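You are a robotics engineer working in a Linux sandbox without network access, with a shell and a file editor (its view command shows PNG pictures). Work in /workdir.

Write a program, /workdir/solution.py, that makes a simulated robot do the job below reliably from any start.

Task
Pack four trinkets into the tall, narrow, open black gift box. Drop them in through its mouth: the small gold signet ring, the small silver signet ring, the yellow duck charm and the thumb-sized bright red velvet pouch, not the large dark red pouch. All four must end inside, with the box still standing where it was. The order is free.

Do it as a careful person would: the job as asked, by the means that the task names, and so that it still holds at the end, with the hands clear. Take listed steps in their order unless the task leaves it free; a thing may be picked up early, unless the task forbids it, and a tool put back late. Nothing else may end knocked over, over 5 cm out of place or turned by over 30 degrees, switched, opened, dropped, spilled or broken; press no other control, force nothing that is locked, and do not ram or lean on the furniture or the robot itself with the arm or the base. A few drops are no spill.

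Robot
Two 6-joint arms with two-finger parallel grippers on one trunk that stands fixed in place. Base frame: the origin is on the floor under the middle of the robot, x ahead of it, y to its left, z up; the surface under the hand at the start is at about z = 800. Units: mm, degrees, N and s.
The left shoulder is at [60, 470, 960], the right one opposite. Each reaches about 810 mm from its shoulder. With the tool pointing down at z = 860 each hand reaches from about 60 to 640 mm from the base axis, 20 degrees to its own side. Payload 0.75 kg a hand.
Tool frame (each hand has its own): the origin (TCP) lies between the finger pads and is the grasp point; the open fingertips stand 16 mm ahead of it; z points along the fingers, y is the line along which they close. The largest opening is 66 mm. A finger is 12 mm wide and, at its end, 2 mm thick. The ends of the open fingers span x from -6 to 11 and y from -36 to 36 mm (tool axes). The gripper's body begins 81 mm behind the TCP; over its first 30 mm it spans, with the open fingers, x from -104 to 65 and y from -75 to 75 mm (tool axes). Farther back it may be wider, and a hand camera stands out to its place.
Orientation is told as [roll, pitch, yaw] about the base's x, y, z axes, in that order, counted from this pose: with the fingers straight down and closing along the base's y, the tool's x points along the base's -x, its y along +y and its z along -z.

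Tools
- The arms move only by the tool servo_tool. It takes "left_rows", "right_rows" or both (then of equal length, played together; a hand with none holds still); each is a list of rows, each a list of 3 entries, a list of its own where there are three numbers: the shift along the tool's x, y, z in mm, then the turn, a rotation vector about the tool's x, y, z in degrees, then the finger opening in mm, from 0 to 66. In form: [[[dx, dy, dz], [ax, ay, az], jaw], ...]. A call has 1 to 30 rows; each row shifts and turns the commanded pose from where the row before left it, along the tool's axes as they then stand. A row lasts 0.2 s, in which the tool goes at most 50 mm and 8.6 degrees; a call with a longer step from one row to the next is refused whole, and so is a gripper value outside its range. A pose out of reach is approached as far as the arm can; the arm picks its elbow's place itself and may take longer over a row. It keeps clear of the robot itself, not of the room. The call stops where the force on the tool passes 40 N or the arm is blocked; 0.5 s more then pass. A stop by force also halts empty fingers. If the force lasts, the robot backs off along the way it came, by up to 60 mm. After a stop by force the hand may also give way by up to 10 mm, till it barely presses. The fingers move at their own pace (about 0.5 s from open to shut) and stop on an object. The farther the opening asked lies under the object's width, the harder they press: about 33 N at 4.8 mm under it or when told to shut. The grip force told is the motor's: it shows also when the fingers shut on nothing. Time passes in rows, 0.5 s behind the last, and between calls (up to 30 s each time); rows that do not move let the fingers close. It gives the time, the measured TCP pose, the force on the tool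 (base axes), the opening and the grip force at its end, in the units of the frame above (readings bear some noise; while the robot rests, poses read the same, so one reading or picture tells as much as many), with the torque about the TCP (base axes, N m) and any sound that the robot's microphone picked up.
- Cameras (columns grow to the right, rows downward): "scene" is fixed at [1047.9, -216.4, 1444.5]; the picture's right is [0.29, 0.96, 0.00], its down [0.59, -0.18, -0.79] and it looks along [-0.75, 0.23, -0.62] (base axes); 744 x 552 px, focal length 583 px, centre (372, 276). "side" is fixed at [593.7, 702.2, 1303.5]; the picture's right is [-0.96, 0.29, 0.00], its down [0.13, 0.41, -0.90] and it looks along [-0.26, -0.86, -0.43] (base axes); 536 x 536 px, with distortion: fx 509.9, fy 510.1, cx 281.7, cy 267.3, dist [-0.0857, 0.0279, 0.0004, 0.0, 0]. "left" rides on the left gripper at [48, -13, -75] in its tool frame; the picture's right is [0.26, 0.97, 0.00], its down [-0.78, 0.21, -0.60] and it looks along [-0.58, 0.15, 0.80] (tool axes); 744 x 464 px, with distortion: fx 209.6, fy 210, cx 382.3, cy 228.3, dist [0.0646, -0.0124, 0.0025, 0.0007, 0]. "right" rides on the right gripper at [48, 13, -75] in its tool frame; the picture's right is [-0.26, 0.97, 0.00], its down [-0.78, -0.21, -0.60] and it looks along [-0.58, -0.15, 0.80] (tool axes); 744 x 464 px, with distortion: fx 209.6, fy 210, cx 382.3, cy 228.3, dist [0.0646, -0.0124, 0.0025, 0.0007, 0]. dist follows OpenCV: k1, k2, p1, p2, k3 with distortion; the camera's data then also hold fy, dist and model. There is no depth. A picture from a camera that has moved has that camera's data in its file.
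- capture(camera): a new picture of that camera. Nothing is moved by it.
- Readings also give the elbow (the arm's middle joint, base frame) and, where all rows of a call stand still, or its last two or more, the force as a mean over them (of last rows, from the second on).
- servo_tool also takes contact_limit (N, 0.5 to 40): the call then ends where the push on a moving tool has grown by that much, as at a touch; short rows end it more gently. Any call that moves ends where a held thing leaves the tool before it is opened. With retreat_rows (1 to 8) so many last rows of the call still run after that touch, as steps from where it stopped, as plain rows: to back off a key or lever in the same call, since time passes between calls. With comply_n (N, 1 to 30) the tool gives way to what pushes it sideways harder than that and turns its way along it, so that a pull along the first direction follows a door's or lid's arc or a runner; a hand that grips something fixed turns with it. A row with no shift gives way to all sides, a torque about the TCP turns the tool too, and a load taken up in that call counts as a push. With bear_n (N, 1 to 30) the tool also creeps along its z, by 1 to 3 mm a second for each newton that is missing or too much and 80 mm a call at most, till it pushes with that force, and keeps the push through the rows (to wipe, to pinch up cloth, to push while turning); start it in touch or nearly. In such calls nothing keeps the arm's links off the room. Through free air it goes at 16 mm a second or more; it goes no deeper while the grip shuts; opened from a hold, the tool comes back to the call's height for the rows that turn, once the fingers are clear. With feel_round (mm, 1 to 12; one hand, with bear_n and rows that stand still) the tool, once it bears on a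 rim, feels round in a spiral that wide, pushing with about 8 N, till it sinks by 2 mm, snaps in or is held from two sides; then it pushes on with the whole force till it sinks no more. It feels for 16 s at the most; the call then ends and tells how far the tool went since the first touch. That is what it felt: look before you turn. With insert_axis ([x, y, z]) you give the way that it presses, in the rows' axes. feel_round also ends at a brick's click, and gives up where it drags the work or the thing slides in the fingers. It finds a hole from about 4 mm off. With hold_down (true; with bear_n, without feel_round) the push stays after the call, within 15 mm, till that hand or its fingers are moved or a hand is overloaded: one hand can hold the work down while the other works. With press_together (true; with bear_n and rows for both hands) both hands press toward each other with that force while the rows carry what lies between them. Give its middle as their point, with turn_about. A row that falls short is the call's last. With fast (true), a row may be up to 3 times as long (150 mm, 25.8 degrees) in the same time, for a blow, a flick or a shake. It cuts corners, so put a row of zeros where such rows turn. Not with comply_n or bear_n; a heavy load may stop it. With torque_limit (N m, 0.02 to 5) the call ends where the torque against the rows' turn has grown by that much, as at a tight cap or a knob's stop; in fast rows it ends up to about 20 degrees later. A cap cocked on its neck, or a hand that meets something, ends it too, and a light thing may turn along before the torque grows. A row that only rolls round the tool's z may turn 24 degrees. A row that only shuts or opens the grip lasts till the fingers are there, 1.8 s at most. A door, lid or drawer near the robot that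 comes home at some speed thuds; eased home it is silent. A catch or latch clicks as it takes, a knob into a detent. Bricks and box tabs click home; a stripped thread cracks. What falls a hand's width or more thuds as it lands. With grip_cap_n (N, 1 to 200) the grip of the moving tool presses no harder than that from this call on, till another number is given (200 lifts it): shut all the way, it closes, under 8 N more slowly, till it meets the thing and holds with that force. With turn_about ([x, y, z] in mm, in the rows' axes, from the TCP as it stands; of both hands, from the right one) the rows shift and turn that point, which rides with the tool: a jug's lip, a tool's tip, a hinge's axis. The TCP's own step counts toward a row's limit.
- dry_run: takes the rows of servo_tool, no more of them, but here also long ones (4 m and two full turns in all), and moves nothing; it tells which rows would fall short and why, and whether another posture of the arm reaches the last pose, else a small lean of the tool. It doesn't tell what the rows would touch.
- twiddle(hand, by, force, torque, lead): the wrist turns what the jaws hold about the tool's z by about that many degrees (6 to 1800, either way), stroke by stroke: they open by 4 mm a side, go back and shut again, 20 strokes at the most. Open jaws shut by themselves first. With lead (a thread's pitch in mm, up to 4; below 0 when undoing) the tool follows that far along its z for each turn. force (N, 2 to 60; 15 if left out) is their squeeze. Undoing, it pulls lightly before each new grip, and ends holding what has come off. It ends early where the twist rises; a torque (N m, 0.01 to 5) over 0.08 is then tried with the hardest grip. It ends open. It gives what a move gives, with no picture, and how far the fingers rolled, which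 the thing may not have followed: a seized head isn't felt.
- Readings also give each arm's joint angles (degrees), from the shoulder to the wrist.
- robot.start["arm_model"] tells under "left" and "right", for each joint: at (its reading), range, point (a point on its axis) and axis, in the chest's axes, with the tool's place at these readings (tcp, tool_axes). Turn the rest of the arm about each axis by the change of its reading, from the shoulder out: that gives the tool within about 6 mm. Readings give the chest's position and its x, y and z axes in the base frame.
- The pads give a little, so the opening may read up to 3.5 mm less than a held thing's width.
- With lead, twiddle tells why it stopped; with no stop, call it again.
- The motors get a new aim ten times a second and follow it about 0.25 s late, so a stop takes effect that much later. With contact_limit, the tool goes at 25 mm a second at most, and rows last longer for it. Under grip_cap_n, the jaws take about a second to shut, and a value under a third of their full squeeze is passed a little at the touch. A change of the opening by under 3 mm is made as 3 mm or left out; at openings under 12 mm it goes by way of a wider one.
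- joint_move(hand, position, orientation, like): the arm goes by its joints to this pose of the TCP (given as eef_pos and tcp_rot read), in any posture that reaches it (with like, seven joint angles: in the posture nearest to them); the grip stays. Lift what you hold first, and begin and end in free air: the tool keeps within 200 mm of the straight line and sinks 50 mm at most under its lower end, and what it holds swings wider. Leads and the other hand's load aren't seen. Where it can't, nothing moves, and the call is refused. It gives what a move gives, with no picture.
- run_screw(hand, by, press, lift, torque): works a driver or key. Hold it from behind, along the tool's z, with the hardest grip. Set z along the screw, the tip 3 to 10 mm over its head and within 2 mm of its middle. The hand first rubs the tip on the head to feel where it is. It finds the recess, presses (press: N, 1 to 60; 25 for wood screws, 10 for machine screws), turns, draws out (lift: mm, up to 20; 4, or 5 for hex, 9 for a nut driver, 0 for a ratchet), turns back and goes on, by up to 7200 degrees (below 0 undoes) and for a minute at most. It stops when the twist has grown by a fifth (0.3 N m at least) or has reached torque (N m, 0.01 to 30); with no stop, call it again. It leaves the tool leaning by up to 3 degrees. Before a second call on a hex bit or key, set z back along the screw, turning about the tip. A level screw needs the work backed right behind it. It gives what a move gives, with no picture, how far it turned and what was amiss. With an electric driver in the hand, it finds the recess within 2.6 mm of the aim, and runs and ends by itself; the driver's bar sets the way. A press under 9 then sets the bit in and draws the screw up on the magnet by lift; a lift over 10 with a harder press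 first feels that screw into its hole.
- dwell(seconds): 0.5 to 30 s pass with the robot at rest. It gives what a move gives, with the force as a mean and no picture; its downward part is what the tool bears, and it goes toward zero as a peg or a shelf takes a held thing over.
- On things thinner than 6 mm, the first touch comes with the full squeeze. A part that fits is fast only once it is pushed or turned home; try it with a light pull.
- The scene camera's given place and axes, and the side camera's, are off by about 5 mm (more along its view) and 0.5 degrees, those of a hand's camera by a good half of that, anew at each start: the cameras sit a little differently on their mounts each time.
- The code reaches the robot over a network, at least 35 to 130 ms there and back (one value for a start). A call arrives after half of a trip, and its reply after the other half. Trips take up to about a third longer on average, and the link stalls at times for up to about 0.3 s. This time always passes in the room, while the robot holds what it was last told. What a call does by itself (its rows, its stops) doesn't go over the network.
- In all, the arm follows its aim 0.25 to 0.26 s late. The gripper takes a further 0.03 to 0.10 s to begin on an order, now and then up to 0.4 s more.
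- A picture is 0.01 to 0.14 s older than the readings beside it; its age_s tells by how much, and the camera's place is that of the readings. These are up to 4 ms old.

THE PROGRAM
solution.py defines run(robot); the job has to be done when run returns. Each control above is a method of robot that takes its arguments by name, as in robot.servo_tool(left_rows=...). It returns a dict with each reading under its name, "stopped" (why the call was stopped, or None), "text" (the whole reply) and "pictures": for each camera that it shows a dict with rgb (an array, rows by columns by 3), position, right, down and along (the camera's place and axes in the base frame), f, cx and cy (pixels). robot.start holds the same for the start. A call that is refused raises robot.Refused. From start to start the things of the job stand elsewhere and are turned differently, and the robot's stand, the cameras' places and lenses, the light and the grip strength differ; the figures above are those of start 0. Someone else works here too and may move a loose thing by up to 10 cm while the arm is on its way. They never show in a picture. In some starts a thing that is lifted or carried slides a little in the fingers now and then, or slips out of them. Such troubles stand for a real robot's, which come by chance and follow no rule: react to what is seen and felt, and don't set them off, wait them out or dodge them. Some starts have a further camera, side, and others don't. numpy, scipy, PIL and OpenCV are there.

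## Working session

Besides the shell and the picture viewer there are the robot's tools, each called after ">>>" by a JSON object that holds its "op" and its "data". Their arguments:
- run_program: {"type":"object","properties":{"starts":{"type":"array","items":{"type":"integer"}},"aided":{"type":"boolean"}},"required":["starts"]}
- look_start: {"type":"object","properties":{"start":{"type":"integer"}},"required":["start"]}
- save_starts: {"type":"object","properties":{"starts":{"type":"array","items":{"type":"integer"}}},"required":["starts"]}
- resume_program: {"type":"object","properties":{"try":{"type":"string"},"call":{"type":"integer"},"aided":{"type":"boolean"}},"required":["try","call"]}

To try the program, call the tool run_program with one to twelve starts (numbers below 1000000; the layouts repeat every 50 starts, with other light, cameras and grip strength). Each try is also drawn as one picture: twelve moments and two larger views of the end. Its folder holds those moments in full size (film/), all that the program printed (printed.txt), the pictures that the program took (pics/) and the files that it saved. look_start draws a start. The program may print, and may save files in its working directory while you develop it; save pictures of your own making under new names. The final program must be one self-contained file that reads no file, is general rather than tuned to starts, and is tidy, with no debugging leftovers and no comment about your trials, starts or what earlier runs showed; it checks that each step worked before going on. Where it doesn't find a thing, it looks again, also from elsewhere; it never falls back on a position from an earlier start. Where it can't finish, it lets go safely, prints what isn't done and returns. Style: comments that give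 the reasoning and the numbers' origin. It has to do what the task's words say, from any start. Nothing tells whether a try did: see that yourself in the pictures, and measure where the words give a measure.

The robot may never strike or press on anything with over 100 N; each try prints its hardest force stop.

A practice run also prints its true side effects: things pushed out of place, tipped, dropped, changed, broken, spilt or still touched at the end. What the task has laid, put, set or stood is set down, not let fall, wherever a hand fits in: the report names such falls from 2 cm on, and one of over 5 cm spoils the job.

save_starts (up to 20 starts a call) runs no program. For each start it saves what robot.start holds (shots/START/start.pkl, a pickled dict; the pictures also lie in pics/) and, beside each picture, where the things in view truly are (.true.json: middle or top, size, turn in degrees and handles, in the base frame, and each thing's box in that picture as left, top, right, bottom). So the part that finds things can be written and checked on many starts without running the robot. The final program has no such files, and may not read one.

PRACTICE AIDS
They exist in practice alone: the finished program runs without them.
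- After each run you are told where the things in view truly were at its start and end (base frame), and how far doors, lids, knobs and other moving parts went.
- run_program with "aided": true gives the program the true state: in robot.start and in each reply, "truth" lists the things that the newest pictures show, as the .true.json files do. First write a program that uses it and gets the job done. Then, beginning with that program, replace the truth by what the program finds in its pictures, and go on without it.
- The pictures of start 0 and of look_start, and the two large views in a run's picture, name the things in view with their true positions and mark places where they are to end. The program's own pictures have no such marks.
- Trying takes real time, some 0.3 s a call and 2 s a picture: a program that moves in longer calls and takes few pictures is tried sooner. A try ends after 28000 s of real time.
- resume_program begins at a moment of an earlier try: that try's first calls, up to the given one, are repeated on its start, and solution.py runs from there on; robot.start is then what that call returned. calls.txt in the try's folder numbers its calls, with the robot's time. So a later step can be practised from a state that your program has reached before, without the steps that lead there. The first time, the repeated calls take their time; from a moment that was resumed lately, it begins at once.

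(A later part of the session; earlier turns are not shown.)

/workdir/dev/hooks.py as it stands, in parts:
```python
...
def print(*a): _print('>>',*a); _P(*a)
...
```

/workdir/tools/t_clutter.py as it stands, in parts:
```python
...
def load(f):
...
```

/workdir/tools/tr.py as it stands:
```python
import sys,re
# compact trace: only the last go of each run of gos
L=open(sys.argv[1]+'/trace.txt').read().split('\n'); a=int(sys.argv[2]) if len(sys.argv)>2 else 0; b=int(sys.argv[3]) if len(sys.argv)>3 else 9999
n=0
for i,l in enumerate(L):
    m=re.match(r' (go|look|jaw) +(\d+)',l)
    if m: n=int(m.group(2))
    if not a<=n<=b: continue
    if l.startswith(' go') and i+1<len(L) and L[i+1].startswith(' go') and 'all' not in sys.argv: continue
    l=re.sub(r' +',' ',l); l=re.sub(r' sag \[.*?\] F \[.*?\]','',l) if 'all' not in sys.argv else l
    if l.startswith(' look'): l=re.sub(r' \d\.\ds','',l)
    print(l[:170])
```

View /workdir/runs/018_start44/film.png

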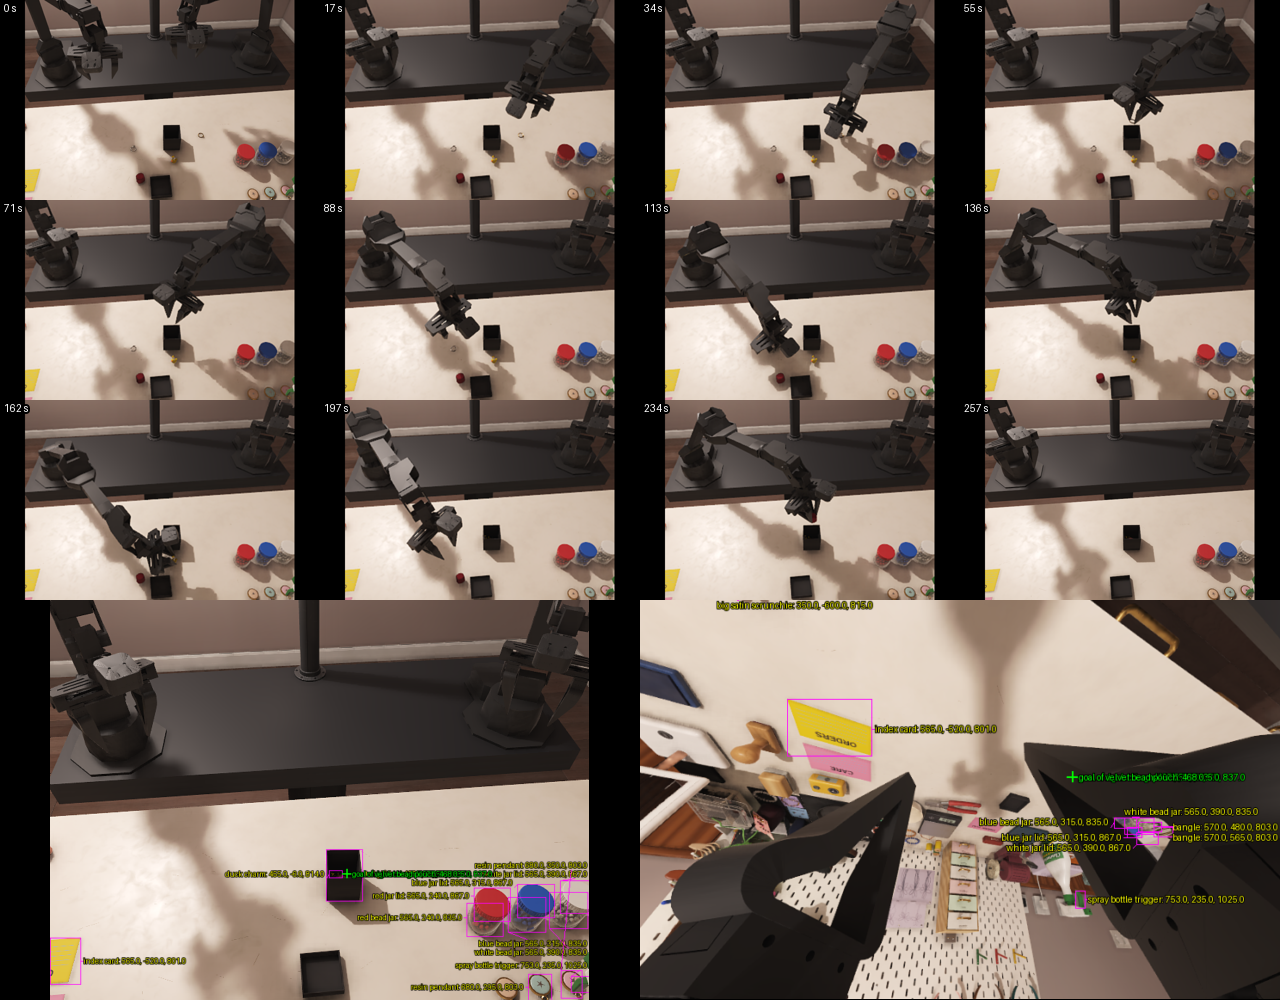

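>>> {"op": "run_program", "data": {"starts": [214,226,243,219,218,212,231,217,242,249,200,207], "aided": true}}

```text
start 214: the program ran to its end; ended at 253 s after 156 calls; force stops 0; side effects: none; picture: runs/019_start214/film.png
truly, at the start (base frame, mm): signet ring middle [425.0, -36.0, 803.0], turned 6.0 degrees; tall gift box middle [494.0, -160.0, 838.0], turned -29.0 degrees; signet ring middle [370.0, -41.0, 803.0], turned -93.0 degrees; duck charm middle [545.0, 77.0, 817.0], turned -27.0 degrees; velvet bead pouch middle [540.0, -284.0, 818.0], turned 99.0 degrees; red jar lid middle [565.0, 240.0, 867.0], turned -90.0 degrees; wide shallow drawer middle [443.0, -39.0, 698.0], slid to 0.0 (shut 0.0, open 360.0); red bead jar middle [565.0, 240.0, 835.0], turned -90.0 degrees; blue jar lid middle [565.0, 315.0, 867.0], turned -90.0 degrees; tall gift box lid middle [630.0, -50.0, 808.0], turned -90.0 degrees
truly, at the end (base frame, mm): tall gift box middle [494.0, -159.0, 838.0], turned -29.0 degrees; velvet bead pouch middle [497.0, -156.0, 829.0], turned 106.0 degrees; blue jar lid middle [565.0, 315.0, 867.0], turned -90.0 degrees; white jar lid middle [565.0, 390.0, 867.0], turned -90.0 degrees; red jar lid middle [565.0, 240.0, 867.0], turned -90.0 degrees; blue bead jar middle [565.0, 315.0, 835.0], turned -90.0 degrees; white bead jar middle [565.0, 390.0, 835.0], turned -90.0 degrees; red bead jar middle [565.0, 240.0, 835.0], turned -90.0 degrees; wing earring card middle [399.0, 554.0, 801.0], turned -90.0 degrees; big satin scrunchie middle [350.0, -600.0, 815.0], turned -90.0 degrees; bangle middle [570.0, 480.0, 803.0], turned -90.0 degrees; index card middle [565.0, -520.0, 801.0], turned -90.0 degrees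; bangle middle [570.0, 565.0, 803.0], turned -90.0 degrees; spray bottle trigger middle [753.0, 235.0, 1025.0], turned to -0.0 degrees (shut 0.0, open 20.0); resin pendant middle [680.0, 350.0, 803.0], turned 0.0 degrees; resin pendant middle [680.0, 295.0, 803.0], turned 0.0 degrees
truly, parts that move: wide shallow drawer slides from 0 (shut) to 360 (open) mm: 0 at the start, 0 to 0 on the way, 0 at the end; tare key slides from 0 (shut) to 2 (open) mm: -0 at the start, -0 to -0 on the way, -0 at the end; spray bottle trigger turns from 0 (shut) to 20 (open) degrees: -0 at the start, -0 to -0 on the way, -0 at the end; embosser lever turns from 0 (shut) to 45 (open) degrees: -0 at the start, -0 to -0 on the way, -0 at the end; counter plus key slides from 0 (shut) to 2 (open) mm: -0 at the start, -0 to -0 on the way, -0 at the end
All four trinkets are in the box.

start 226: the program ran to its end; ended at 322 s after 194 calls; force stops 0; side effects: none; picture: runs/019_start226/film.png
truly, at the start (base frame, mm): signet ring middle [359.0, 181.0, 803.0], turned -67.0 degrees; tall gift box middle [434.0, 0.0, 838.0], turned 57.0 degrees; signet ring middle [445.0, -262.0, 803.0], turned 115.0 degrees; duck charm middle [534.0, 87.0, 817.0], turned 33.0 degrees; velvet bead pouch middle [641.0, -83.0, 818.0], turned -64.0 degrees; red jar lid middle [565.0, 290.0, 867.0], turned -90.0 degrees; red bead jar middle [565.0, 290.0, 835.0], turned -90.0 degrees; blue jar lid middle [565.0, 365.0, 867.0], turned -90.0 degrees; blue bead jar middle [565.0, 365.0, 835.0], turned -90.0 degrees; wide shallow drawer middle [443.0, 11.0, 698.0], slid to 0.0 (shut 0.0, open 360.0); tall gift box lid middle [630.0, 0.0, 808.0], turned -90.0 degrees; white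 jar lid middle [565.0, 440.0, 867.0], turned -90.0 degrees; white bead jar middle [565.0, 440.0, 835.0], turned -90.0 degrees
truly, at the end (base frame, mm): tall gift box middle [434.0, -1.0, 838.0], turned 57.0 degrees; blue jar lid middle [565.0, 365.0, 867.0], turned -90.0 degrees; red jar lid middle [565.0, 290.0, 867.0], turned -90.0 degrees; white jar lid middle [565.0, 440.0, 867.0], turned -90.0 degrees; big satin scrunchie middle [350.0, -550.0, 815.0], turned -90.0 degrees; blue bead jar middle [565.0, 365.0, 835.0], turned -90.0 degrees; red bead jar middle [565.0, 290.0, 835.0], turned -90.0 degrees; white bead jar middle [565.0, 440.0, 835.0], turned -90.0 degrees; index card middle [565.0, -470.0, 801.0], turned -90.0 degrees; wing earring card middle [399.0, 604.0, 801.0], turned -90.0 degrees; bangle middle [570.0, 530.0, 803.0], turned -90.0 degrees; spray bottle trigger middle [753.0, 285.0, 1025.0], turned to -0.0 degrees (shut 0.0, open 20.0); small satin scrunchie middle [350.0, -680.0, 814.0], turned -90.0 degrees; resin pendant middle [680.0, 345.0, 803.0], turned 0.0 degrees; resin pendant middle [680.0, 290.0, 803.0], turned 0.0 degrees
truly, parts that move: wide shallow drawer slides from 0 (shut) to 360 (open) mm: 0 at the start, 0 to 0 on the way, 0 at the end; spray bottle trigger turns from 0 (shut) to 20 (open) degrees: -0 at the start, -0 to -0 on the way, -0 at the end; tare key slides from 0 (shut) to 2 (open) mm: -0 at the start, -0 to -0 on the way, -0 at the end; embosser lever turns from 0 (shut) to 45 (open) degrees: -0 at the start, -0 to -0 on the way, -0 at the end
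   !! 31 servo_tool stopped in row 8 (left hand): the held thing left the tool; the commanded pose is now the measured one ['stopped in row 8 (left hand): the held thing left the tool; the commanded pose is now the measured one']
Setback: the left arm stopped short: stopped in row 8 (left hand): the held thing left the tool; the commanded pose is now the measured one
Setback: the first ring slipped out of the fingers
All four trinkets are in the box.

start 243: the program ran to its end; ended at 340 s after 199 calls; force stops 0; side effects: none; picture: runs/019_start243/film.png
truly, at the start (base frame, mm): signet ring middle [350.0, 79.0, 803.0], turned 47.0 degrees; tall gift box middle [511.0, 25.0, 838.0], turned -172.0 degrees; signet ring middle [435.0, -119.0, 803.0], turned 67.0 degrees; duck charm middle [562.0, 89.0, 817.0], turned -85.0 degrees; velvet bead pouch middle [635.0, -126.0, 818.0], turned -11.0 degrees; wide shallow drawer middle [493.0, 11.0, 698.0], slid to 0.0 (shut 0.0, open 360.0); red jar lid middle [615.0, 290.0, 867.0], turned -90.0 degrees
truly, at the end (base frame, mm): tall gift box middle [511.0, 25.0, 838.0], turned -172.0 degrees; big satin scrunchie middle [400.0, -550.0, 815.0], turned -90.0 degrees; blue jar lid middle [615.0, 365.0, 867.0], turned -90.0 degrees; red jar lid middle [615.0, 290.0, 867.0], turned -90.0 degrees; white jar lid middle [615.0, 440.0, 867.0], turned -90.0 degrees; blue bead jar middle [615.0, 365.0, 835.0], turned -90.0 degrees; red bead jar middle [615.0, 290.0, 835.0], turned -90.0 degrees; white bead jar middle [615.0, 440.0, 835.0], turned -90.0 degrees; wing earring card middle [449.0, 604.0, 801.0], turned -90.0 degrees; index card middle [615.0, -470.0, 801.0], turned -90.0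 degrees; bangle middle [620.0, 530.0, 803.0], turned -90.0 degrees; small satin scrunchie middle [400.0, -680.0, 814.0], turned -90.0 degrees
truly, parts that move: wide shallow drawer slides from 0 (shut) to 360 (open) mm: 0 at the start, 0 to 0 on the way, 0 at the end; embosser lever turns from 0 (shut) to 45 (open) degrees: -0 at the start, -0 to -0 on the way, -0 at the end; tare key slides from 0 (shut) to 2 (open) mm: -0 at the start, -0 to -0 on the way, -0 at the end; counter plus key slides from 0 (shut) to 2 (open) mm: -0 at the start, -0 to -0 on the way, -0 at the end
   !! 70 servo_tool stopped in row 7 (right hand): the held thing left the tool; the commanded pose is now the measured one ['heard: thud', 'stopped in row 7 (right hand): the held thing left the tool; the commanded pose is now the measured one']
Setback: the right arm stopped short: stopped in row 7 (right hand): the held thing left the tool; the commanded pose is now the measured one
Setback: the second ring slipped out of the fingers
Setback: the pouch has been moved
All four trinkets are in the box.

start 219: the program ran to its end; ended at 268 s after 162 calls; force stops 0; side effects: none; picture: runs/019_start219/film.png
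truly, at the start (base frame, mm): signet ring middle [487.0, 136.0, 803.0], turned 3.0 degrees; tall gift box middle [470.0, -55.0, 838.0], turned 152.0 degrees; signet ring middle [397.0, -194.0, 803.0], turned -106.0 degrees; duck charm middle [532.0, 16.0, 817.0], turned 93.0 degrees; velvet bead pouch middle [581.0, -117.0, 818.0], turned 119.0 degrees; red jar lid middle [565.0, 240.0, 867.0], turned -90.0 degrees; wide shallow drawer middle [443.0, -39.0, 698.0], slid to 0.0 (shut 0.0, open 360.0); red bead jar middle [565.0, 240.0, 835.0], turned -90.0 degrees; blue jar lid middle [565.0, 315.0, 867.0], turned -90.0 degrees; tall gift box lid middle [630.0, -50.0, 808.0], turned -90.0 degrees; blue bead jar middle [565.0, 315.0, 835.0], turned -90.0 degrees
truly, at the end (base frame, mm): tall gift box middle [470.0, -57.0, 838.0], turned 152.0 degrees; velvet bead pouch middle [455.0, -57.0, 826.0], turned 93.0 degrees; blue jar lid middle [565.0, 315.0, 867.0], turned -90.0 degrees; white jar lid middle [565.0, 390.0, 867.0], turned -90.0 degrees; red jar lid middle [565.0, 240.0, 867.0], turned -90.0 degrees; blue bead jar middle [565.0, 315.0, 835.0], turned -90.0 degrees; white bead jar middle [565.0, 390.0, 835.0], turned -90.0 degrees; red bead jar middle [565.0, 240.0, 835.0], turned -90.0 degrees; wing earring card middle [399.0, 554.0, 801.0], turned -90.0 degrees; big satin scrunchie middle [350.0, -600.0, 815.0], turned -90.0 degrees; bangle middle [570.0, 480.0, 803.0], turned -90.0 degrees; index card middle [565.0, -520.0, 801.0], turned -90.0 degrees; bangle middle [570.0, 565.0, 803.0], turned -90.0 degrees; spray bottle trigger middle [753.0, 235.0, 1025.0], turned to -0.0 degrees (shut 0.0, open 20.0); resin pendant middle [680.0, 350.0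, 803.0], turned 0.0 degrees; resin pendant middle [680.0, 295.0, 803.0], turned 0.0 degrees
truly, parts that move: wide shallow drawer slides from 0 (shut) to 360 (open) mm: 0 at the start, 0 to 0 on the way, 0 at the end; spray bottle trigger turns from 0 (shut) to 20 (open) degrees: -0 at the start, -0 to -0 on the way, -0 at the end; embosser lever turns from 0 (shut) to 45 (open) degrees: -0 at the start, -0 to -0 on the way, -0 at the end; tare key slides from 0 (shut) to 2 (open) mm: -0 at the start, -0 to -0 on the way, -0 at the end
All four trinkets are in the box.

start 218: the program ran to its end; ended at 300 s after 177 calls; force stops 0; side effects: none; picture: runs/019_start218/film.png
truly, at the start (base frame, mm): signet ring middle [324.0, 212.0, 803.0], turned -108.0 degrees; tall gift box middle [423.0, 63.0, 838.0], turned -112.0 degrees; signet ring middle [397.0, -104.0, 803.0], turned 59.0 degrees; duck charm middle [561.0, 270.0, 817.0], turned 130.0 degrees; velvet bead pouch middle [500.0, 27.0, 818.0], turned 81.0 degrees; red jar lid middle [515.0, 340.0, 867.0], turned -90.0 degrees; red bead jar middle [515.0, 340.0, 835.0], turned -90.0 degrees; wide shallow drawer middle [393.0, 61.0, 698.0], slid to 0.0 (shut 0.0, open 360.0); blue jar lid middle [515.0, 415.0, 867.0], turned -90.0 degrees; tall gift box lid middle [580.0, 50.0, 808.0], turned -90.0 degrees; blue bead jar middle [515.0, 415.0, 835.0], turned -90.0 degrees; spray bottle trigger middle [703.0, 335.0, 1025.0], turned to -0.0 degrees (shut 0.0, open 20.0); pliers middle [658.0, -122.0, 808.0], turned -82.0 degrees
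truly, at the end (base frame, mm): tall gift box middle [423.0, 63.0, 838.0], turned -112.0 degrees; velvet bead pouch middle [415.0, 54.0, 835.0], turned 39.0 degrees; red jar lid middle [515.0, 340.0, 867.0], turned -90.0 degrees; blue jar lid middle [515.0, 415.0, 867.0], turned -90.0 degrees; big satin scrunchie middle [300.0, -500.0, 815.0], turned -90.0 degrees; red bead jar middle [515.0, 340.0, 835.0], turned -90.0 degrees; blue bead jar middle [515.0, 415.0, 835.0], turned -90.0 degrees; white jar lid middle [515.0, 490.0, 867.0], turned -90.0 degrees; index card middle [515.0, -420.0, 801.0], turned -90.0 degrees; white bead jar middle [515.0, 490.0, 835.0], turned -90.0 degrees; spray bottle trigger middle [703.0, 335.0, 1025.0], turned to -0.0 degrees (shut 0.0, open 20.0); small satin scrunchie middle [300.0, -630.0, 814.0], turned -90.0 degrees; index card middle [610.0, -420.0, 801.0], turned -90.0 degrees; rubber stamp middle [580.0, -540.0, 839.0], turned 0.0 degrees; resin pendant middle [630.0, 340.0, 803.0], turned 0.0 degrees; resin pendant middle [630.0, 395.0, 803.0], turned 0.0 degrees
truly, parts that move: wide shallow drawer slides from 0 (shut) to 360 (open) mm: 0 at the start, 0 to 0 on the way, 0 at the end; spray bottle trigger turns from 0 (shut) to 20 (open) degrees: -0 at the start, -0 to -0 on the way, -0 at the end; embosser lever turns from 0 (shut) to 45 (open) degrees: -0 at the start, -0 to -0 on the way, -0 at the end; tare key slides from 0 (shut) to 2 (open) mm: -0 at the start, -0 to -0 on the way, -0 at the end
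Setback: the first ring is gone from its place
All four trinkets are in the box.

start 212: the program ran to its end; ended at 280 s after 170 calls; force stops 3, the hardest at 40 N; side effects: none; picture: runs/019_start212/film.png
truly, at the start (base frame, mm): signet ring middle [388.0, 151.0, 803.0], turned -132.0 degrees; tall gift box middle [364.0, -24.0, 838.0], turned 90.0 degrees; signet ring middle [331.0, 41.0, 803.0], turned -151.0 degrees; duck charm middle [503.0, 48.0, 817.0], turned -103.0 degrees; velvet bead pouch middle [523.0, -180.0, 818.0], turned -31.0 degrees; red jar lid middle [515.0, 340.0, 867.0], turned -90.0 degrees; red bead jar middle [515.0, 340.0, 835.0], turned -90.0 degrees; tall gift box lid middle [580.0, 50.0, 808.0], turned -90.0 degrees; wide shallow drawer middle [393.0, 61.0, 698.0], slid to 0.0 (shut 0.0, open 360.0); blue jar lid middle [515.0, 415.0, 867.0], turned -90.0 degrees; blue bead jar middle [515.0, 415.0, 835.0], turned -90.0 degrees; spray bottle trigger middle [703.0, 335.0, 1025.0], turned to -0.0 degrees (shut 0.0, open 20.0); white jar lid middle [515.0, 490.0, 867.0], turned -90.0 degrees; resin pendant middle [630.0, 340.0, 803.0], turned 0.0 degrees
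truly, at the end (base frame, mm): tall gift box middle [364.0, -24.0, 838.0], turned 90.0 degrees; velvet bead pouch middle [352.0, -20.0, 827.0], turned 117.0 degrees; red jar lid middle [515.0, 340.0, 867.0], turned -90.0 degrees; blue jar lid middle [515.0, 415.0, 867.0], turned -90.0 degrees; red bead jar middle [515.0, 340.0, 835.0], turned -90.0 degrees; big satin scrunchie middle [300.0, -500.0, 815.0], turned -90.0 degrees; white jar lid middle [515.0, 490.0, 867.0], turned -90.0 degrees; blue bead jar middle [515.0, 415.0, 835.0], turned -90.0 degrees; index card middle [515.0, -420.0, 801.0], turned -90.0 degrees; white bead jar middle [515.0, 490.0, 835.0], turned -90.0 degrees; spray bottle trigger middle [703.0, 335.0, 1025.0], turned to -0.0 degrees (shut 0.0, open 20.0); small satin scrunchie middle [300.0, -630.0, 814.0], turned -90.0 degrees; index card middle [610.0, -420.0, 801.0], turned -90.0 degrees; resin pendant middle [630.0, 340.0, 803.0], turned 0.0 degrees; resin pendant middle [630.0, 395.0, 803.0], turned 0.0 degrees; rubber stamp middle [580.0, -540.0, 839.0], turned 0.0 degrees
truly, parts that move: wide shallow drawer slides from 0 (shut) to 360 (open) mm: 0 at the start, 0 to 0 on the way, 0 at the end; spray bottle trigger turns from 0 (shut) to 20 (open) degrees: -0 at the start, -0 to -0 on the way, -0 at the end; tare key slides from 0 (shut) to 2 (open) mm: -0 at the start, -0 to -0 on the way, -0 at the end; embosser lever turns from 0 (shut) to 45 (open) degrees: -0 at the start, -0 to -0 on the way, -0 at the end; counter plus key slides from 0 (shut) to 2 (open) mm: -0 at the start, -0 to -0 on the way, -0 at the end
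n the tool passed its limit at 40 N (the readings are from after the stop); the commanded pose is now the measured one ['stops so far: 3, the hardest at 40 N', 'stopped in row 3 (right hand): the force on the tool passed its limit at 40 N (the readings are from after the stop); the commanded pose is now the measured one']
   !! 129 servo_tool None ['stops so far: 3, the hardest at 40 N']
Setback: the right arm stopped short: stopped in row 3 (right hand): the force on the tool passed its limit at 40 N (the readings are from after the stop); the commanded pose is now the measured one
   !! 130 servo_tool None ['stops so far: 3, the hardest at 40 N']
   !! 132 servo_tool None ['stops so far: 3, the hardest at 40 N']
   !! 133 servo_tool None ['stops so far: 3, the hardest at 40 N']
   !! 134 servo_tool None ['stops so far: 3, the hardest at 40 N']
   !! 135 servo_tool None ['stops so far: 3, the hardest at 40 N']
   !! 137 servo_tool None ['stops so far: 3, the hardest at 40 N']
   !! 138 servo_tool None ['stops so far: 3, the hardest at 40 N']
   !! 139 servo_tool None ['stops so far: 3, the hardest at 40 N']
   !! 141 servo_tool None ['stops so far: 3, the hardest at 40 N']
   !! 142 servo_tool None ['stops so far: 3, the hardest at 40 N']
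   !! 143 servo_tool None ['stops so far: 3, the hardest at 40 N']
   !! 145 servo_tool None ['stops so far: 3, the hardest at 40 N']
   !! 146 servo_tool None ['stops so far: 3, the hardest at 40 N']
   !! 147 servo_tool None ['stops so far: 3, the hardest at 40 N']
   !! 148 servo_tool None ['stops so far: 3, the hardest at 40 N']
   !! 150 servo_tool None ['stops so far: 3, the hardest at 40 N']
   !! 151 servo_tool None ['stops so far: 3, the hardest at 40 N']
   !! 152 servo_tool None ['stops so far: 3, the hardest at 40 N']
   !! 154 servo_tool None ['stops so far: 3, the hardest at 40 N']
   !! 155 servo_tool None ['stops so far: 3, the hardest at 40 N']
   !! 156 servo_tool None ['stops so far: 3, the hardest at 40 N']
   !! 158 servo_tool None ['stops so far: 3, the hardest at 40 N']
   !! 159 servo_tool None ['stops so far: 3, the hardest at 40 N']
   !! 160 servo_tool None ['stops so far: 3, the hardest at 40 N']
   !! 162 servo_tool None ['stops so far: 3, the hardest at 40 N']
   !! 163 servo_tool None ['stops so far: 3, the hardest at 40 N']
   !! 165 servo_tool None ['stops so far: 3, the hardest at 40 N']
   !! 166 joint_move None ['stops so far: 3, the hardest at 40 N']
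All four trinkets are in the box.

start 231: the program ran to its end; ended at 275 s after 162 calls; force stops 0; side effects: none; picture: runs/019_start231/film.png
truly, at the start (base frame, mm): signet ring middle [309.0, 150.0, 803.0], turned -116.0 degrees; tall gift box middle [383.0, -38.0, 838.0], turned -155.0 degrees; signet ring middle [401.0, -109.0, 803.0], turned 162.0 degrees; duck charm middle [532.0, 171.0, 817.0], turned -88.0 degrees; velvet bead pouch middle [637.0, -214.0, 818.0], turned -173.0 degrees; red jar lid middle [565.0, 240.0, 867.0], turned -90.0 degrees; red bead jar middle [565.0, 240.0, 835.0], turned -90.0 degrees; wide shallow drawer middle [443.0, -39.0, 698.0], slid to 0.0 (shut 0.0, open 360.0); blue jar lid middle [565.0, 315.0, 867.0], turned -90.0 degrees; tall gift box lid middle [630.0, -50.0, 808.0], turned -90.0 degrees; blue bead jar middle [565.0, 315.0, 835.0], turned -90.0 degrees
truly, at the end (base frame, mm): tall gift box middle [384.0, -37.0, 838.0], turned -155.0 degrees; velvet bead pouch middle [383.0, -35.0, 829.0], turned -129.0 degrees; blue jar lid middle [565.0, 315.0, 867.0], turned -90.0 degrees; white jar lid middle [565.0, 390.0, 867.0], turned -90.0 degrees; red jar lid middle [565.0, 240.0, 867.0], turned -90.0 degrees; blue bead jar middle [565.0, 315.0, 835.0], turned -90.0 degrees; white bead jar middle [565.0, 390.0, 835.0], turned -90.0 degrees; red bead jar middle [565.0, 240.0, 835.0], turned -90.0 degrees; wing earring card middle [399.0, 554.0, 801.0], turned -90.0 degrees; big satin scrunchie middle [350.0, -600.0, 815.0], turned -90.0 degrees; bangle middle [570.0, 480.0, 803.0], turned -90.0 degrees; index card middle [565.0, -520.0, 801.0], turned -90.0 degrees; bangle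 middle [570.0, 565.0, 803.0], turned -90.0 degrees; spray bottle trigger middle [753.0, 235.0, 1025.0], turned to -0.0 degrees (shut 0.0, open 20.0); resin pendant middle [680.0, 350.0, 803.0], turned 0.0 degrees; resin pendant middle [680.0, 295.0, 803.0], turned 0.0 degrees
truly, parts that move: wide shallow drawer slides from 0 (shut) to 360 (open) mm: 0 at the start, 0 to 0 on the way, 0 at the end; spray bottle trigger turns from 0 (shut) to 20 (open) degrees: -0 at the start, -0 to -0 on the way, -0 at the end; tare key slides from 0 (shut) to 2 (open) mm: -0 at the start, -0 to -0 on the way, -0 at the end
All four trinkets are in the box.

start 217: the program ran to its end; ended at 274 s after 162 calls; force stops 0; side effects: none; picture: runs/019_start217/film.png
truly, at the start (base frame, mm): signet ring middle [447.0, 93.0, 803.0], turned 1.0 degrees; tall gift box middle [411.0, 27.0, 838.0], turned -102.0 degrees; signet ring middle [444.0, -203.0, 803.0], turned -24.0 degrees; duck charm middle [544.0, 94.0, 817.0], turned 30.0 degrees; velvet bead pouch middle [567.0, -47.0, 818.0], turned 56.0 degrees; wide shallow drawer middle [443.0, 11.0, 698.0], slid to 0.0 (shut 0.0, open 360.0); red jar lid middle [565.0, 290.0, 867.0], turned -90.0 degrees; red bead jar middle [565.0, 290.0, 835.0], turned -90.0 degrees
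truly, at the end (base frame, mm): tall gift box middle [411.0, 27.0, 838.0], turned -102.0 degrees; duck charm middle [400.0, 20.0, 813.0], turned -60.0 degrees; velvet bead pouch middle [427.0, 35.0, 831.0], turned 81.0 degrees; blue jar lid middle [565.0, 365.0, 867.0], turned -90.0 degrees; red jar lid middle [565.0, 290.0, 867.0], turned -90.0 degrees; white jar lid middle [565.0, 440.0, 867.0], turned -90.0 degrees; blue bead jar middle [565.0, 365.0, 835.0], turned -90.0 degrees; red bead jar middle [565.0, 290.0, 835.0], turned -90.0 degrees; big satin scrunchie middle [350.0, -550.0, 815.0], turned -90.0 degrees; white bead jar middle [565.0, 440.0, 835.0], turned -90.0 degrees; index card middle [565.0, -470.0, 801.0], turned -90.0 degrees; wing earring card middle [399.0, 604.0, 801.0], turned -90.0 degrees; bangle middle [570.0, 530.0, 803.0], turned -90.0 degrees; spray bottle trigger middle [753.0, 285.0, 1025.0], turned to -0.0 degrees (shut 0.0, open 20.0); small satin scrunchie middle [350.0, -680.0, 814.0], turned -90.0 degrees; resin pendant middle [680.0, 345.0, 803.0], turned 0.0 degrees
truly, parts that move: wide shallow drawer slides from 0 (shut) to 360 (open) mm: 0 at the start, 0 to 0 on the way, 0 at the end; spray bottle trigger turns from 0 (shut) to 20 (open) degrees: -0 at the start, -0 to -0 on the way, -0 at the end; tare key slides from 0 (shut) to 2 (open) mm: -0 at the start, -0 to -0 on the way, -0 at the end; embosser lever turns from 0 (shut) to 45 (open) degrees: -0 at the start, -0 to -0 on the way, -0 at the end
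All four trinkets are in the box.

start 242: the program ran to its end; ended at 303 s after 186 calls; force stops 0; side effects: none; picture: runs/019_start242/film.png
truly, at the start (base frame, mm): signet ring middle [347.0, 186.0, 803.0], turned 49.0 degrees; tall gift box middle [428.0, 37.0, 838.0], turned -160.0 degrees; signet ring middle [337.0, -243.0, 803.0], turned 26.0 degrees; duck charm middle [665.0, 121.0, 817.0], turned -171.0 degrees; velvet bead pouch middle [516.0, -183.0, 818.0], turned -108.0 degrees; red jar lid middle [565.0, 290.0, 867.0], turned -90.0 degrees; wide shallow drawer middle [443.0, 11.0, 698.0], slid to 0.0 (shut 0.0, open 360.0); big satin scrunchie middle [350.0, -550.0, 815.0], turned -90.0 degrees; index card middle [565.0, -470.0, 801.0], turned -90.0 degrees; red bead jar middle [565.0, 290.0, 835.0], turned -90.0 degrees; pliers middle [708.0, -172.0, 808.0], turned -82.0 degrees; tall gift box lid middle [630.0, 0.0, 808.0], turned -90.0 degrees; blue jar lid middle [565.0, 365.0, 867.0], turned -90.0 degrees
truly, at the end (base frame, mm): tall gift box middle [428.0, 36.0, 838.0], turned -159.0 degrees; blue jar lid middle [565.0, 365.0, 867.0], turned -90.0 degrees; red jar lid middle [565.0, 290.0, 867.0], turned -90.0 degrees; white jar lid middle [565.0, 440.0, 867.0], turned -90.0 degrees; blue bead jar middle [565.0, 365.0, 835.0], turned -90.0 degrees; red bead jar middle [565.0, 290.0, 835.0], turned -90.0 degrees; big satin scrunchie middle [350.0, -550.0, 815.0], turned -90.0 degrees; white bead jar middle [565.0, 440.0, 835.0], turned -90.0 degrees; index card middle [565.0, -470.0, 801.0], turned -90.0 degrees; wing earring card middle [399.0, 604.0, 801.0], turned -90.0 degrees; bangle middle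 [570.0, 530.0, 803.0], turned -90.0 degrees; spray bottle trigger middle [753.0, 285.0, 1025.0], turned to -0.0 degrees (shut 0.0, open 20.0); small satin scrunchie middle [350.0, -680.0, 814.0], turned -90.0 degrees; resin pendant middle [680.0, 345.0, 803.0], turned 0.0 degrees; resin pendant middle [680.0, 290.0, 803.0], turned 0.0 degrees
truly, parts that move: wide shallow drawer slides from 0 (shut) to 360 (open) mm: 0 at the start, 0 to 0 on the way, 0 at the end; spray bottle trigger turns from 0 (shut) to 20 (open) degrees: -0 at the start, -0 to -0 on the way, -0 at the end; right top drawer slides from 0 (shut) to 360 (open) mm: 0 at the start, 0 to 0 on the way, 0 at the end; embosser lever turns from 0 (shut) to 45 (open) degrees: -0 at the start, -0 to -0 on the way, -0 at the end; tare key slides from 0 (shut) to 2 (open) mm: -0 at the start, -0 to -0 on the way, -0 at the end
   !! 33 servo_tool stopped in row 13 (right hand): the held thing left the tool; the commanded pose is now the measured one ['heard: thud', 'stopped in row 13 (right hand): the held thing left the tool; the commanded pose is now the measured one']
Setback: the right arm stopped short: stopped in row 13 (right hand): the held thing left the tool; the commanded pose is now the measured one
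Setback: the first ring slipped out of the fingers
All four trinkets are in the box.

start 249: the program ran to its end; ended at 282 s after 162 calls; force stops 0; side effects: none; picture: runs/019_start249/film.png
truly, at the start (base frame, mm): signet ring middle [368.0, 103.0, 803.0], turned -3.0 degrees; tall gift box middle [524.0, -101.0, 838.0], turned -98.0 degrees; signet ring middle [345.0, -112.0, 803.0], turned 108.0 degrees; duck charm middle [656.0, 148.0, 817.0], turned 61.0 degrees; velvet bead pouch middle [615.0, -237.0, 818.0], turned -7.0 degrees; red jar lid middle [615.0, 240.0, 867.0], turned -90.0 degrees; wide shallow drawer middle [493.0, -39.0, 698.0], slid to 0.0 (shut 0.0, open 360.0); red bead jar middle [615.0, 240.0, 835.0], turned -90.0 degrees; tall gift box lid middle [680.0, -50.0, 808.0], turned -90.0 degrees
truly, at the end (base frame, mm): tall gift box middle [524.0, -101.0, 838.0], turned -98.0 degrees; duck charm middle [507.0, -101.0, 822.0], turned -43.0 degrees; velvet bead pouch middle [537.0, -91.0, 825.0], turned -28.0 degrees; blue jar lid middle [615.0, 315.0, 867.0], turned -90.0 degrees; white jar lid middle [615.0, 390.0, 867.0], turned -90.0 degrees; red jar lid middle [615.0, 240.0, 867.0], turned -90.0 degrees; wing earring card middle [449.0, 554.0, 801.0], turned -90.0 degrees; blue bead jar middle [615.0, 315.0, 835.0], turned -90.0 degrees; white bead jar middle [615.0, 390.0, 835.0], turned -90.0 degrees; big satin scrunchie middle [400.0, -600.0, 815.0], turned -90.0 degrees; red bead jar middle [615.0, 240.0, 835.0], turned -90.0 degrees; bangle middle [620.0, 480.0, 803.0], turned -90.0 degrees; index card middle [615.0, -520.0, 801.0], turned -90.0 degrees
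truly, parts that move: wide shallow drawer slides from 0 (shut) to 360 (open) mm: 0 at the start, 0 to 0 on the way, 0 at the end; embosser lever turns from 0 (shut) to 45 (open) degrees: -0 at the start, -0 to -0 on the way, -0 at the end; tare key slides from 0 (shut) to 2 (open) mm: -0 at the start, -0 to -0 on the way, -0 at the end; spray bottle trigger turns from 0 (shut) to 20 (open) degrees: -0 at the start, -0 to -0 on the way, -0 at the end; counter plus key slides from 0 (shut) to 2 (open) mm: -0 at the start, -0 to -0 on the way, -0 at the end
All four trinkets are in the box.

start 200: the program ran to its end; ended at 288 s after 174 calls; force stops 0; side effects: none; picture: runs/019_start200/film.png
truly, at the start (base frame, mm): signet ring middle [417.0, 185.0, 803.0], turned 95.0 degrees; tall gift box middle [405.0, 30.0, 838.0], turned -58.0 degrees; signet ring middle [465.0, -209.0, 803.0], turned 43.0 degrees; duck charm middle [613.0, 49.0, 817.0], turned -46.0 degrees; velvet bead pouch middle [661.0, -159.0, 818.0], turned -69.0 degrees; red jar lid middle [615.0, 290.0, 867.0], turned -90.0 degrees
truly, at the end (base frame, mm): tall gift box middle [406.0, 31.0, 838.0], turned -58.0 degrees; velvet bead pouch middle [388.0, 31.0, 825.0], turned -61.0 degrees; big satin scrunchie middle [400.0, -550.0, 815.0], turned -90.0 degrees; blue jar lid middle [615.0, 365.0, 867.0], turned -90.0 degrees; red jar lid middle [615.0, 290.0, 867.0], turned -90.0 degrees; white jar lid middle [615.0, 440.0, 867.0], turned -90.0 degrees; blue bead jar middle [615.0, 365.0, 835.0], turned -90.0 degrees; red bead jar middle [615.0, 290.0, 835.0], turned -90.0 degrees; white bead jar middle [615.0, 440.0, 835.0], turned -90.0 degrees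; wing earring card middle [449.0, 604.0, 801.0], turned -90.0 degrees; index card middle [615.0, -470.0, 801.0], turned -90.0 degrees; small satin scrunchie middle [400.0, -680.0, 814.0], turned -90.0 degrees; bangle middle [620.0, 530.0, 803.0], turned -90.0 degrees
truly, parts that move: wide shallow drawer slides from 0 (shut) to 360 (open) mm: 0 at the start, 0 to 0 on the way, 0 at the end; tare key slides from 0 (shut) to 2 (open) mm: -0 at the start, -0 to -0 on the way, -0 at the end; spray bottle trigger turns from 0 (shut) to 20 (open) degrees: -0 at the start, -0 to -0 on the way, -0 at the end; embosser lever turns from 0 (shut) to 45 (open) degrees: -0 at the start, -0 to -0 on the way, -0 at the end; counter plus key slides from 0 (shut) to 2 (open) mm: -0 at the start, -0 to -0 on the way, -0 at the end
Setback: the second ring has been moved
All four trinkets are in the box.

start 207: the program ran to its end; ended at 293 s after 175 calls; force stops 0; side effects: none; picture: runs/019_start207/film.png
truly, at the start (base frame, mm): signet ring middle [422.0, 71.0, 803.0], turned 97.0 degrees; tall gift box middle [456.0, -111.0, 838.0], turned 68.0 degrees; signet ring middle [292.0, -106.0, 803.0], turned 12.0 degrees; duck charm middle [568.0, 144.0, 817.0], turned -162.0 degrees; velvet bead pouch middle [466.0, -287.0, 818.0], turned 34.0 degrees; red jar lid middle [515.0, 240.0, 867.0], turned -90.0 degrees; tall gift box lid middle [580.0, -50.0, 808.0], turned -90.0 degrees; red bead jar middle [515.0, 240.0, 835.0], turned -90.0 degrees; wide shallow drawer middle [393.0, -39.0, 698.0], slid to 0.0 (shut 0.0, open 360.0); blue jar lid middle [515.0, 315.0, 867.0], turned -90.0 degrees; pliers middle [658.0, -222.0, 808.0],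 turned -82.0 degrees; blue bead jar middle [515.0, 315.0, 835.0], turned -90.0 degrees
truly, at the end (base frame, mm): tall gift box middle [455.0, -111.0, 838.0], turned 68.0 degrees; velvet bead pouch middle [473.0, -106.0, 826.0], turned 73.0 degrees; blue jar lid middle [515.0, 315.0, 867.0], turned -90.0 degrees; white jar lid middle [515.0, 390.0, 867.0], turned -90.0 degrees; red jar lid middle [515.0, 240.0, 867.0], turned -90.0 degrees; blue bead jar middle [515.0, 315.0, 835.0], turned -90.0 degrees; white bead jar middle [515.0, 390.0, 835.0], turned -90.0 degrees; red bead jar middle [515.0, 240.0, 835.0], turned -90.0 degrees; wing earring card middle [349.0, 554.0, 801.0], turned -90.0 degrees; bangle middle [520.0, 480.0, 803.0], turned -90.0 degrees; big satin scrunchie middle [300.0, -600.0, 815.0], turned -90.0 degrees; index card middle [515.0, -520.0, 801.0], turned -90.0 degrees; spray bottle trigger middle [703.0, 235.0, 1025.0], turned to -0.0 degrees (shut 0.0, open 20.0); bangle middle [520.0, 565.0, 803.0], turned -90.0 degrees; resin pendant middle [630.0, 350.0, 803.0], turned 0.0 degrees; resin pendant middle [630.0, 295.0, 803.0], turned 0.0 degrees
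truly, parts that move: wide shallow drawer slides from 0 (shut) to 360 (open) mm: 0 at the start, 0 to 0 on the way, 0 at the end; spray bottle trigger turns from 0 (shut) to 20 (open) degrees: -0 at the start, -0 to -0 on the way, -0 at the end; tare key slides from 0 (shut) to 2 (open) mm: -0 at the start, -0 to -0 on the way, -0 at the end; embosser lever turns from 0 (shut) to 45 (open) degrees: -0 at the start, -0 to -0 on the way, -0 at the end
All four trinkets are in the box.
```

```bash
cd /workdir; python3 tools/t_end.py 019 | cut -c1-150; python3 tools/tr.py runs/019_start212 116 134 all | grep -v "None \['stops so far" | cut -c1-200
```

```text
019_start200 cams 4 seen inside [2, 1, 1] open 21.4 14.3 21.1 21.8 Fmax 32 ['signet@55[465, 169, 803]'] ['the second ring has been moved']
019_start207 cams 4 seen inside [2, 1, 1] open 21.8 21.5 15.2 18.1 Fmax 34 [] []
019_start212 cams 4 seen inside [2, 1, 1] open 22.7 22.7 16.1 17.1 Fmax 39 [] ['the right arm stopped short: stopped in row 5 (right hand): the force 
019_start214 cams 4 seen inside [2, 1, 1] open 20.1 21.3 17.5 20.5 Fmax 37 [] []
019_start217 cams 4 seen inside [2, 1, 1] open 22.2 22.2 17.2 18.3 Fmax 35 [] []
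019_start218 cams 4 seen inside [2, 1, 1] open 22.1 14.7 18.2 21.4 Fmax 34 ['signet@20[376, -18, 803]'] ['the first ring is gone from its place']
019_start219 cams 4 seen inside [2, 1, 1] open 21.1 20.1 15.0 20.3 Fmax 35 [] []
019_start226 cams 4 seen inside [2, 1, 1] open 20.0 22.9 17.2 20.0 22.1 Fmax 34 ['signet@31[361, 200, 802]'] ['the left arm stopped short: stopped in 
019_start231 cams 4 seen inside [2, 1, 1] open 22.2 22.2 14.6 17.2 Fmax 34 [] []
019_start242 cams 4 seen inside [2, 1, 1] open 19.9 22.8 15.1 20.1 19.9 Fmax 37 ['signet@33[407, -99, 802]'] ['the right arm stopped short: stopped in
019_start243 cams 4 seen inside [2, 1, 1] open 22.4 20.0 14.4 19.8 22.0 Fmax 31 ['signet@70[469, -68, 802]', 'velvet@118[609, -215, 810]'] ['the right
019_start249 cams 4 seen inside [2, 1, 1] open 21.6 22.2 16.0 18.6 Fmax 36 [] []
 go 116 left to [ 330. 330. 1080.] err [-0.2 0.9 11.9] tip 274.5 q [-27. -10. 96. -1. 78. 12.] sag [-0.1 -0.4 -0.3 0.1 0.1 -0.2] F [12. -6. 9.] op 65.9
 go 118 right to [ 528.5 -179.4 974. ] err [ 0.3 1.2 -16.2] tip 141.8 q [ 32. 60. 22. -1. 101. 2.] sag [ 0.2 -1.6 -0.5 -0.3 0. 0.4] F [-30. -20. -9.] op 50.0
 look 119 right pouch[ 525.5 -181. ]e2.7
 plan_grip right pouch cost 0.1 yaw 5 lean -1 0.2s
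>> !! 120 servo_tool stopped in row 5 (right hand): the force on the tool passed its limit at 40 N (the readings are from after the stop); the commanded pose is now the m
>> Setback: the right arm stopped short: stopped in row 5 (right hand): the force on the tool passed its limit at 40 N (the readings are from after the stop); the command
 plan_grip left pouch cost inf 0.2s
 plan_grip right pouch cost 0.0 yaw 30 lean -1 0.2s
 plan_drop right cost 0.0 yaw 55 lean 3
 plan_drop left cost 0.2 yaw -55 lean 11
 go 122 right to [ 529. -179. 974.] err [ 0.1 -1.6 -0.9] tip 157.1 q [ 32. 59. 20. -1. 103. 2.] sag [ 0.4 -2.4 0.8 -0.3 -1.2 0.7] F [ 1. 1. -1.] op 50.0
 look 123 right pouch[ 525.5 -181. ]e2.7
 plan_grip right pouch cost 0.1 yaw 5 lean -1 0.2s
>> !! 124 servo_tool stopped in row 6 (right hand): the force on the tool passed its limit at 40 N (the readings are from after the stop); the commanded pose is now the m
>> Setback: the right arm stopped short: stopped in row 6 (right hand): the force on the tool passed its limit at 40 N (the readings are from after the stop); the command
 plan_grip left pouch cost inf 0.2s
 plan_grip right pouch cost 0.1 yaw 70 lean -1 0.2s
 plan_drop right cost 0.1 yaw 75 lean 3
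 plan_drop left cost 0.2 yaw -55 lean 11
 go 126 right to [ 526.9 -177.2 974. ] err [ -0.2 1.1 -12.4] tip 145.6 q [ 33. 59. 23. -2. 100. -38.] sag [ 0.3 -3.5 0.5 -0.3 -0.9 1.1] F [-0. -1. -7.] op 50.0
 look 127 right pouch[ 525.5 -181. ]e2.6
 plan_grip right pouch cost 0.3 yaw 70 lean -1 0.2s
>> !! 128 servo_tool stopped in row 3 (right hand): the force on the tool passed its limit at 40 N (the readings are from after the stop); the commanded pose is now the m
>> Setback: the right arm stopped short: stopped in row 3 (right hand): the force on the tool passed its limit at 40 N (the readings are from after the stop); the command
 plan_grip left pouch cost inf 0.1s
 plan_grip right pouch cost 0.4 yaw -30 lean -1 0.2s
 plan_drop right cost 0.4 yaw 115 lean 3
 plan_drop left cost 0.2 yaw -55 lean 11
 go 130 right to [ 529. -183. 974.] err [ 0.4 -0.3 -0.3] tip 157.7 q [ 32. 57. 24. -1. 100. 62.] sag [ 0.3 -4.2 1.7 -0.4 -1.8 0.8] F [25. 15. 3.] op 50.0
 look 131 right pouch[ 525.3 -180.9]e2.5
 plan_grip right pouch cost 0.4 yaw -30 lean -1 0.2s
 go 132 right to [ 528.7 -182.8 954. ] err [-0.9 -0.3 -2.3] tip 135.7 q [32. 55. 32. -1. 94. 62.] sag [ 0.3 -4. 0.9 -0.3 -1.3 0.7] F [33. 20. 6.] op 50.0
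 go 133 right to [ 528.1 -182.9 936.5] err [-0.1 0.7 1.2] tip 121.7 q [32. 55. 34. -0. 91. 62.] sag [ 0.3 -4. 1.3 -0.5 -1.6 0.7] F [22. 15. 3.] op 50.0
 go 134 right to [ 528.3 -182.6 928.1] err [-0.4 -1. -1. ] tip 111.1 q [32. 55. 37. -1. 89. 61.] sag [ 0.4 -3.6 0.2 -0.7 -0.8 1.1] F [21. 14. 0.] op 50.0
```

```bash
cd /workdir; cat > tools/t_force.py <<'E'
import pickle,glob,sys,numpy as np
np.set_printoptions(precision=1,suppress=True,linewidth=200)
Q=[]
for n,f in enumerate(sorted(glob.glob('/workdir/runs/01*/log.pkl')+glob.glob('/workdir/runs/02*/log.pkl'))):
    st,L,EV=pickle.load(open(f,'rb'))
    for e in EV:
        if e[0]=='go':
            F=np.linalg.norm(L[e[1]-1][2][e[2]+'_wrist_force']); Q.append([n,e[4][2],F,e[6][1],e[6][2],e[4][1],e[4][4]])
Q=np.array(Q); print(len(Q))
for a,b in ((10,22),(22,26),(26,28),(28,30),(30,33),(33,36),(36,40),(40,45),(45,55),(55,70),(70,140)):
    m=(Q[:,1]>=a)&(Q[:,1]<b)
    if m.any():
        s=''
        for ws,we in ((-1,1),(1,-1),(1,1),(-1,-1)):
            k=m&(Q[:,3]==ws)&(Q[:,4]==we)
            s+=f' | sh{ws:+d} el{we:+d} n{k.sum():4d} '+(f'med {np.median(Q[k,2]):4.0f} max {Q[k,2].max():4.0f}' if k.any() else ' '*17)
        print(f'elbow {a:3d}-{b:3d}',s)
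E
python3 tools/t_force.py; grep -c "force on the tool passed" runs/01*/trace.txt | grep -v ":0"
```

```text
8586
elbow  10- 22  | sh-1 el+1 n   0                   | sh+1 el-1 n   4 med   28 max   34 | sh+1 el+1 n   0                   | sh-1 el-1 n   4 med    8 max   37
elbow  22- 26  | sh-1 el+1 n   1 med   34 max   34 | sh+1 el-1 n   9 med   27 max   37 | sh+1 el+1 n   1 med    9 max    9 | sh-1 el-1 n   9 med   10 max   29
elbow  26- 28  | sh-1 el+1 n   1 med   37 max   37 | sh+1 el-1 n  26 med   31 max   34 | sh+1 el+1 n   1 med    6 max    6 | sh-1 el-1 n  16 med   10 max   27
elbow  28- 30  | sh-1 el+1 n   5 med   34 max   37 | sh+1 el-1 n  45 med   29 max   33 | sh+1 el+1 n   5 med    6 max   29 | sh-1 el-1 n  38 med    9 max   33
elbow  30- 33  | sh-1 el+1 n  38 med   31 max   39 | sh+1 el-1 n 126 med   27 max   35 | sh+1 el+1 n  30 med    9 max   27 | sh-1 el-1 n  99 med    9 max   36
elbow  33- 36  | sh-1 el+1 n  80 med   31 max   36 | sh+1 el-1 n 139 med   27 max   34 | sh+1 el+1 n 138 med    8 max   27 | sh-1 el-1 n 103 med    9 max   28
elbow  36- 40  | sh-1 el+1 n 207 med   30 max   36 | sh+1 el-1 n 235 med   25 max   34 | sh+1 el+1 n 518 med    8 max   29 | sh-1 el-1 n 102 med    9 max   29
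elbow  40- 45  | sh-1 el+1 n 178 med   28 max   33 | sh+1 el-1 n 591 med   22 max   30 | sh+1 el+1 n1160 med    8 max   29 | sh-1 el-1 n  71 med    9 max   31
elbow  45- 55  | sh-1 el+1 n 138 med   26 max   31 | sh+1 el-1 n 346 med   21 max   27 | sh+1 el+1 n1201 med    7 max   28 | sh-1 el-1 n  51 med    9 max   14
elbow  55- 70  | sh-1 el+1 n  58 med   23 max   26 | sh+1 el-1 n  72 med   19 max   24 | sh+1 el+1 n 724 med    7 max   28 | sh-1 el-1 n  56 med    9 max   11
elbow  70-140  | sh-1 el+1 n 460 med   14 max   22 | sh+1 el-1 n 115 med   15 max   21 | sh+1 el+1 n1315 med    7 max   24 | sh-1 el-1 n  69 med    9 max   10
runs/019_start212/trace.txt:6
```

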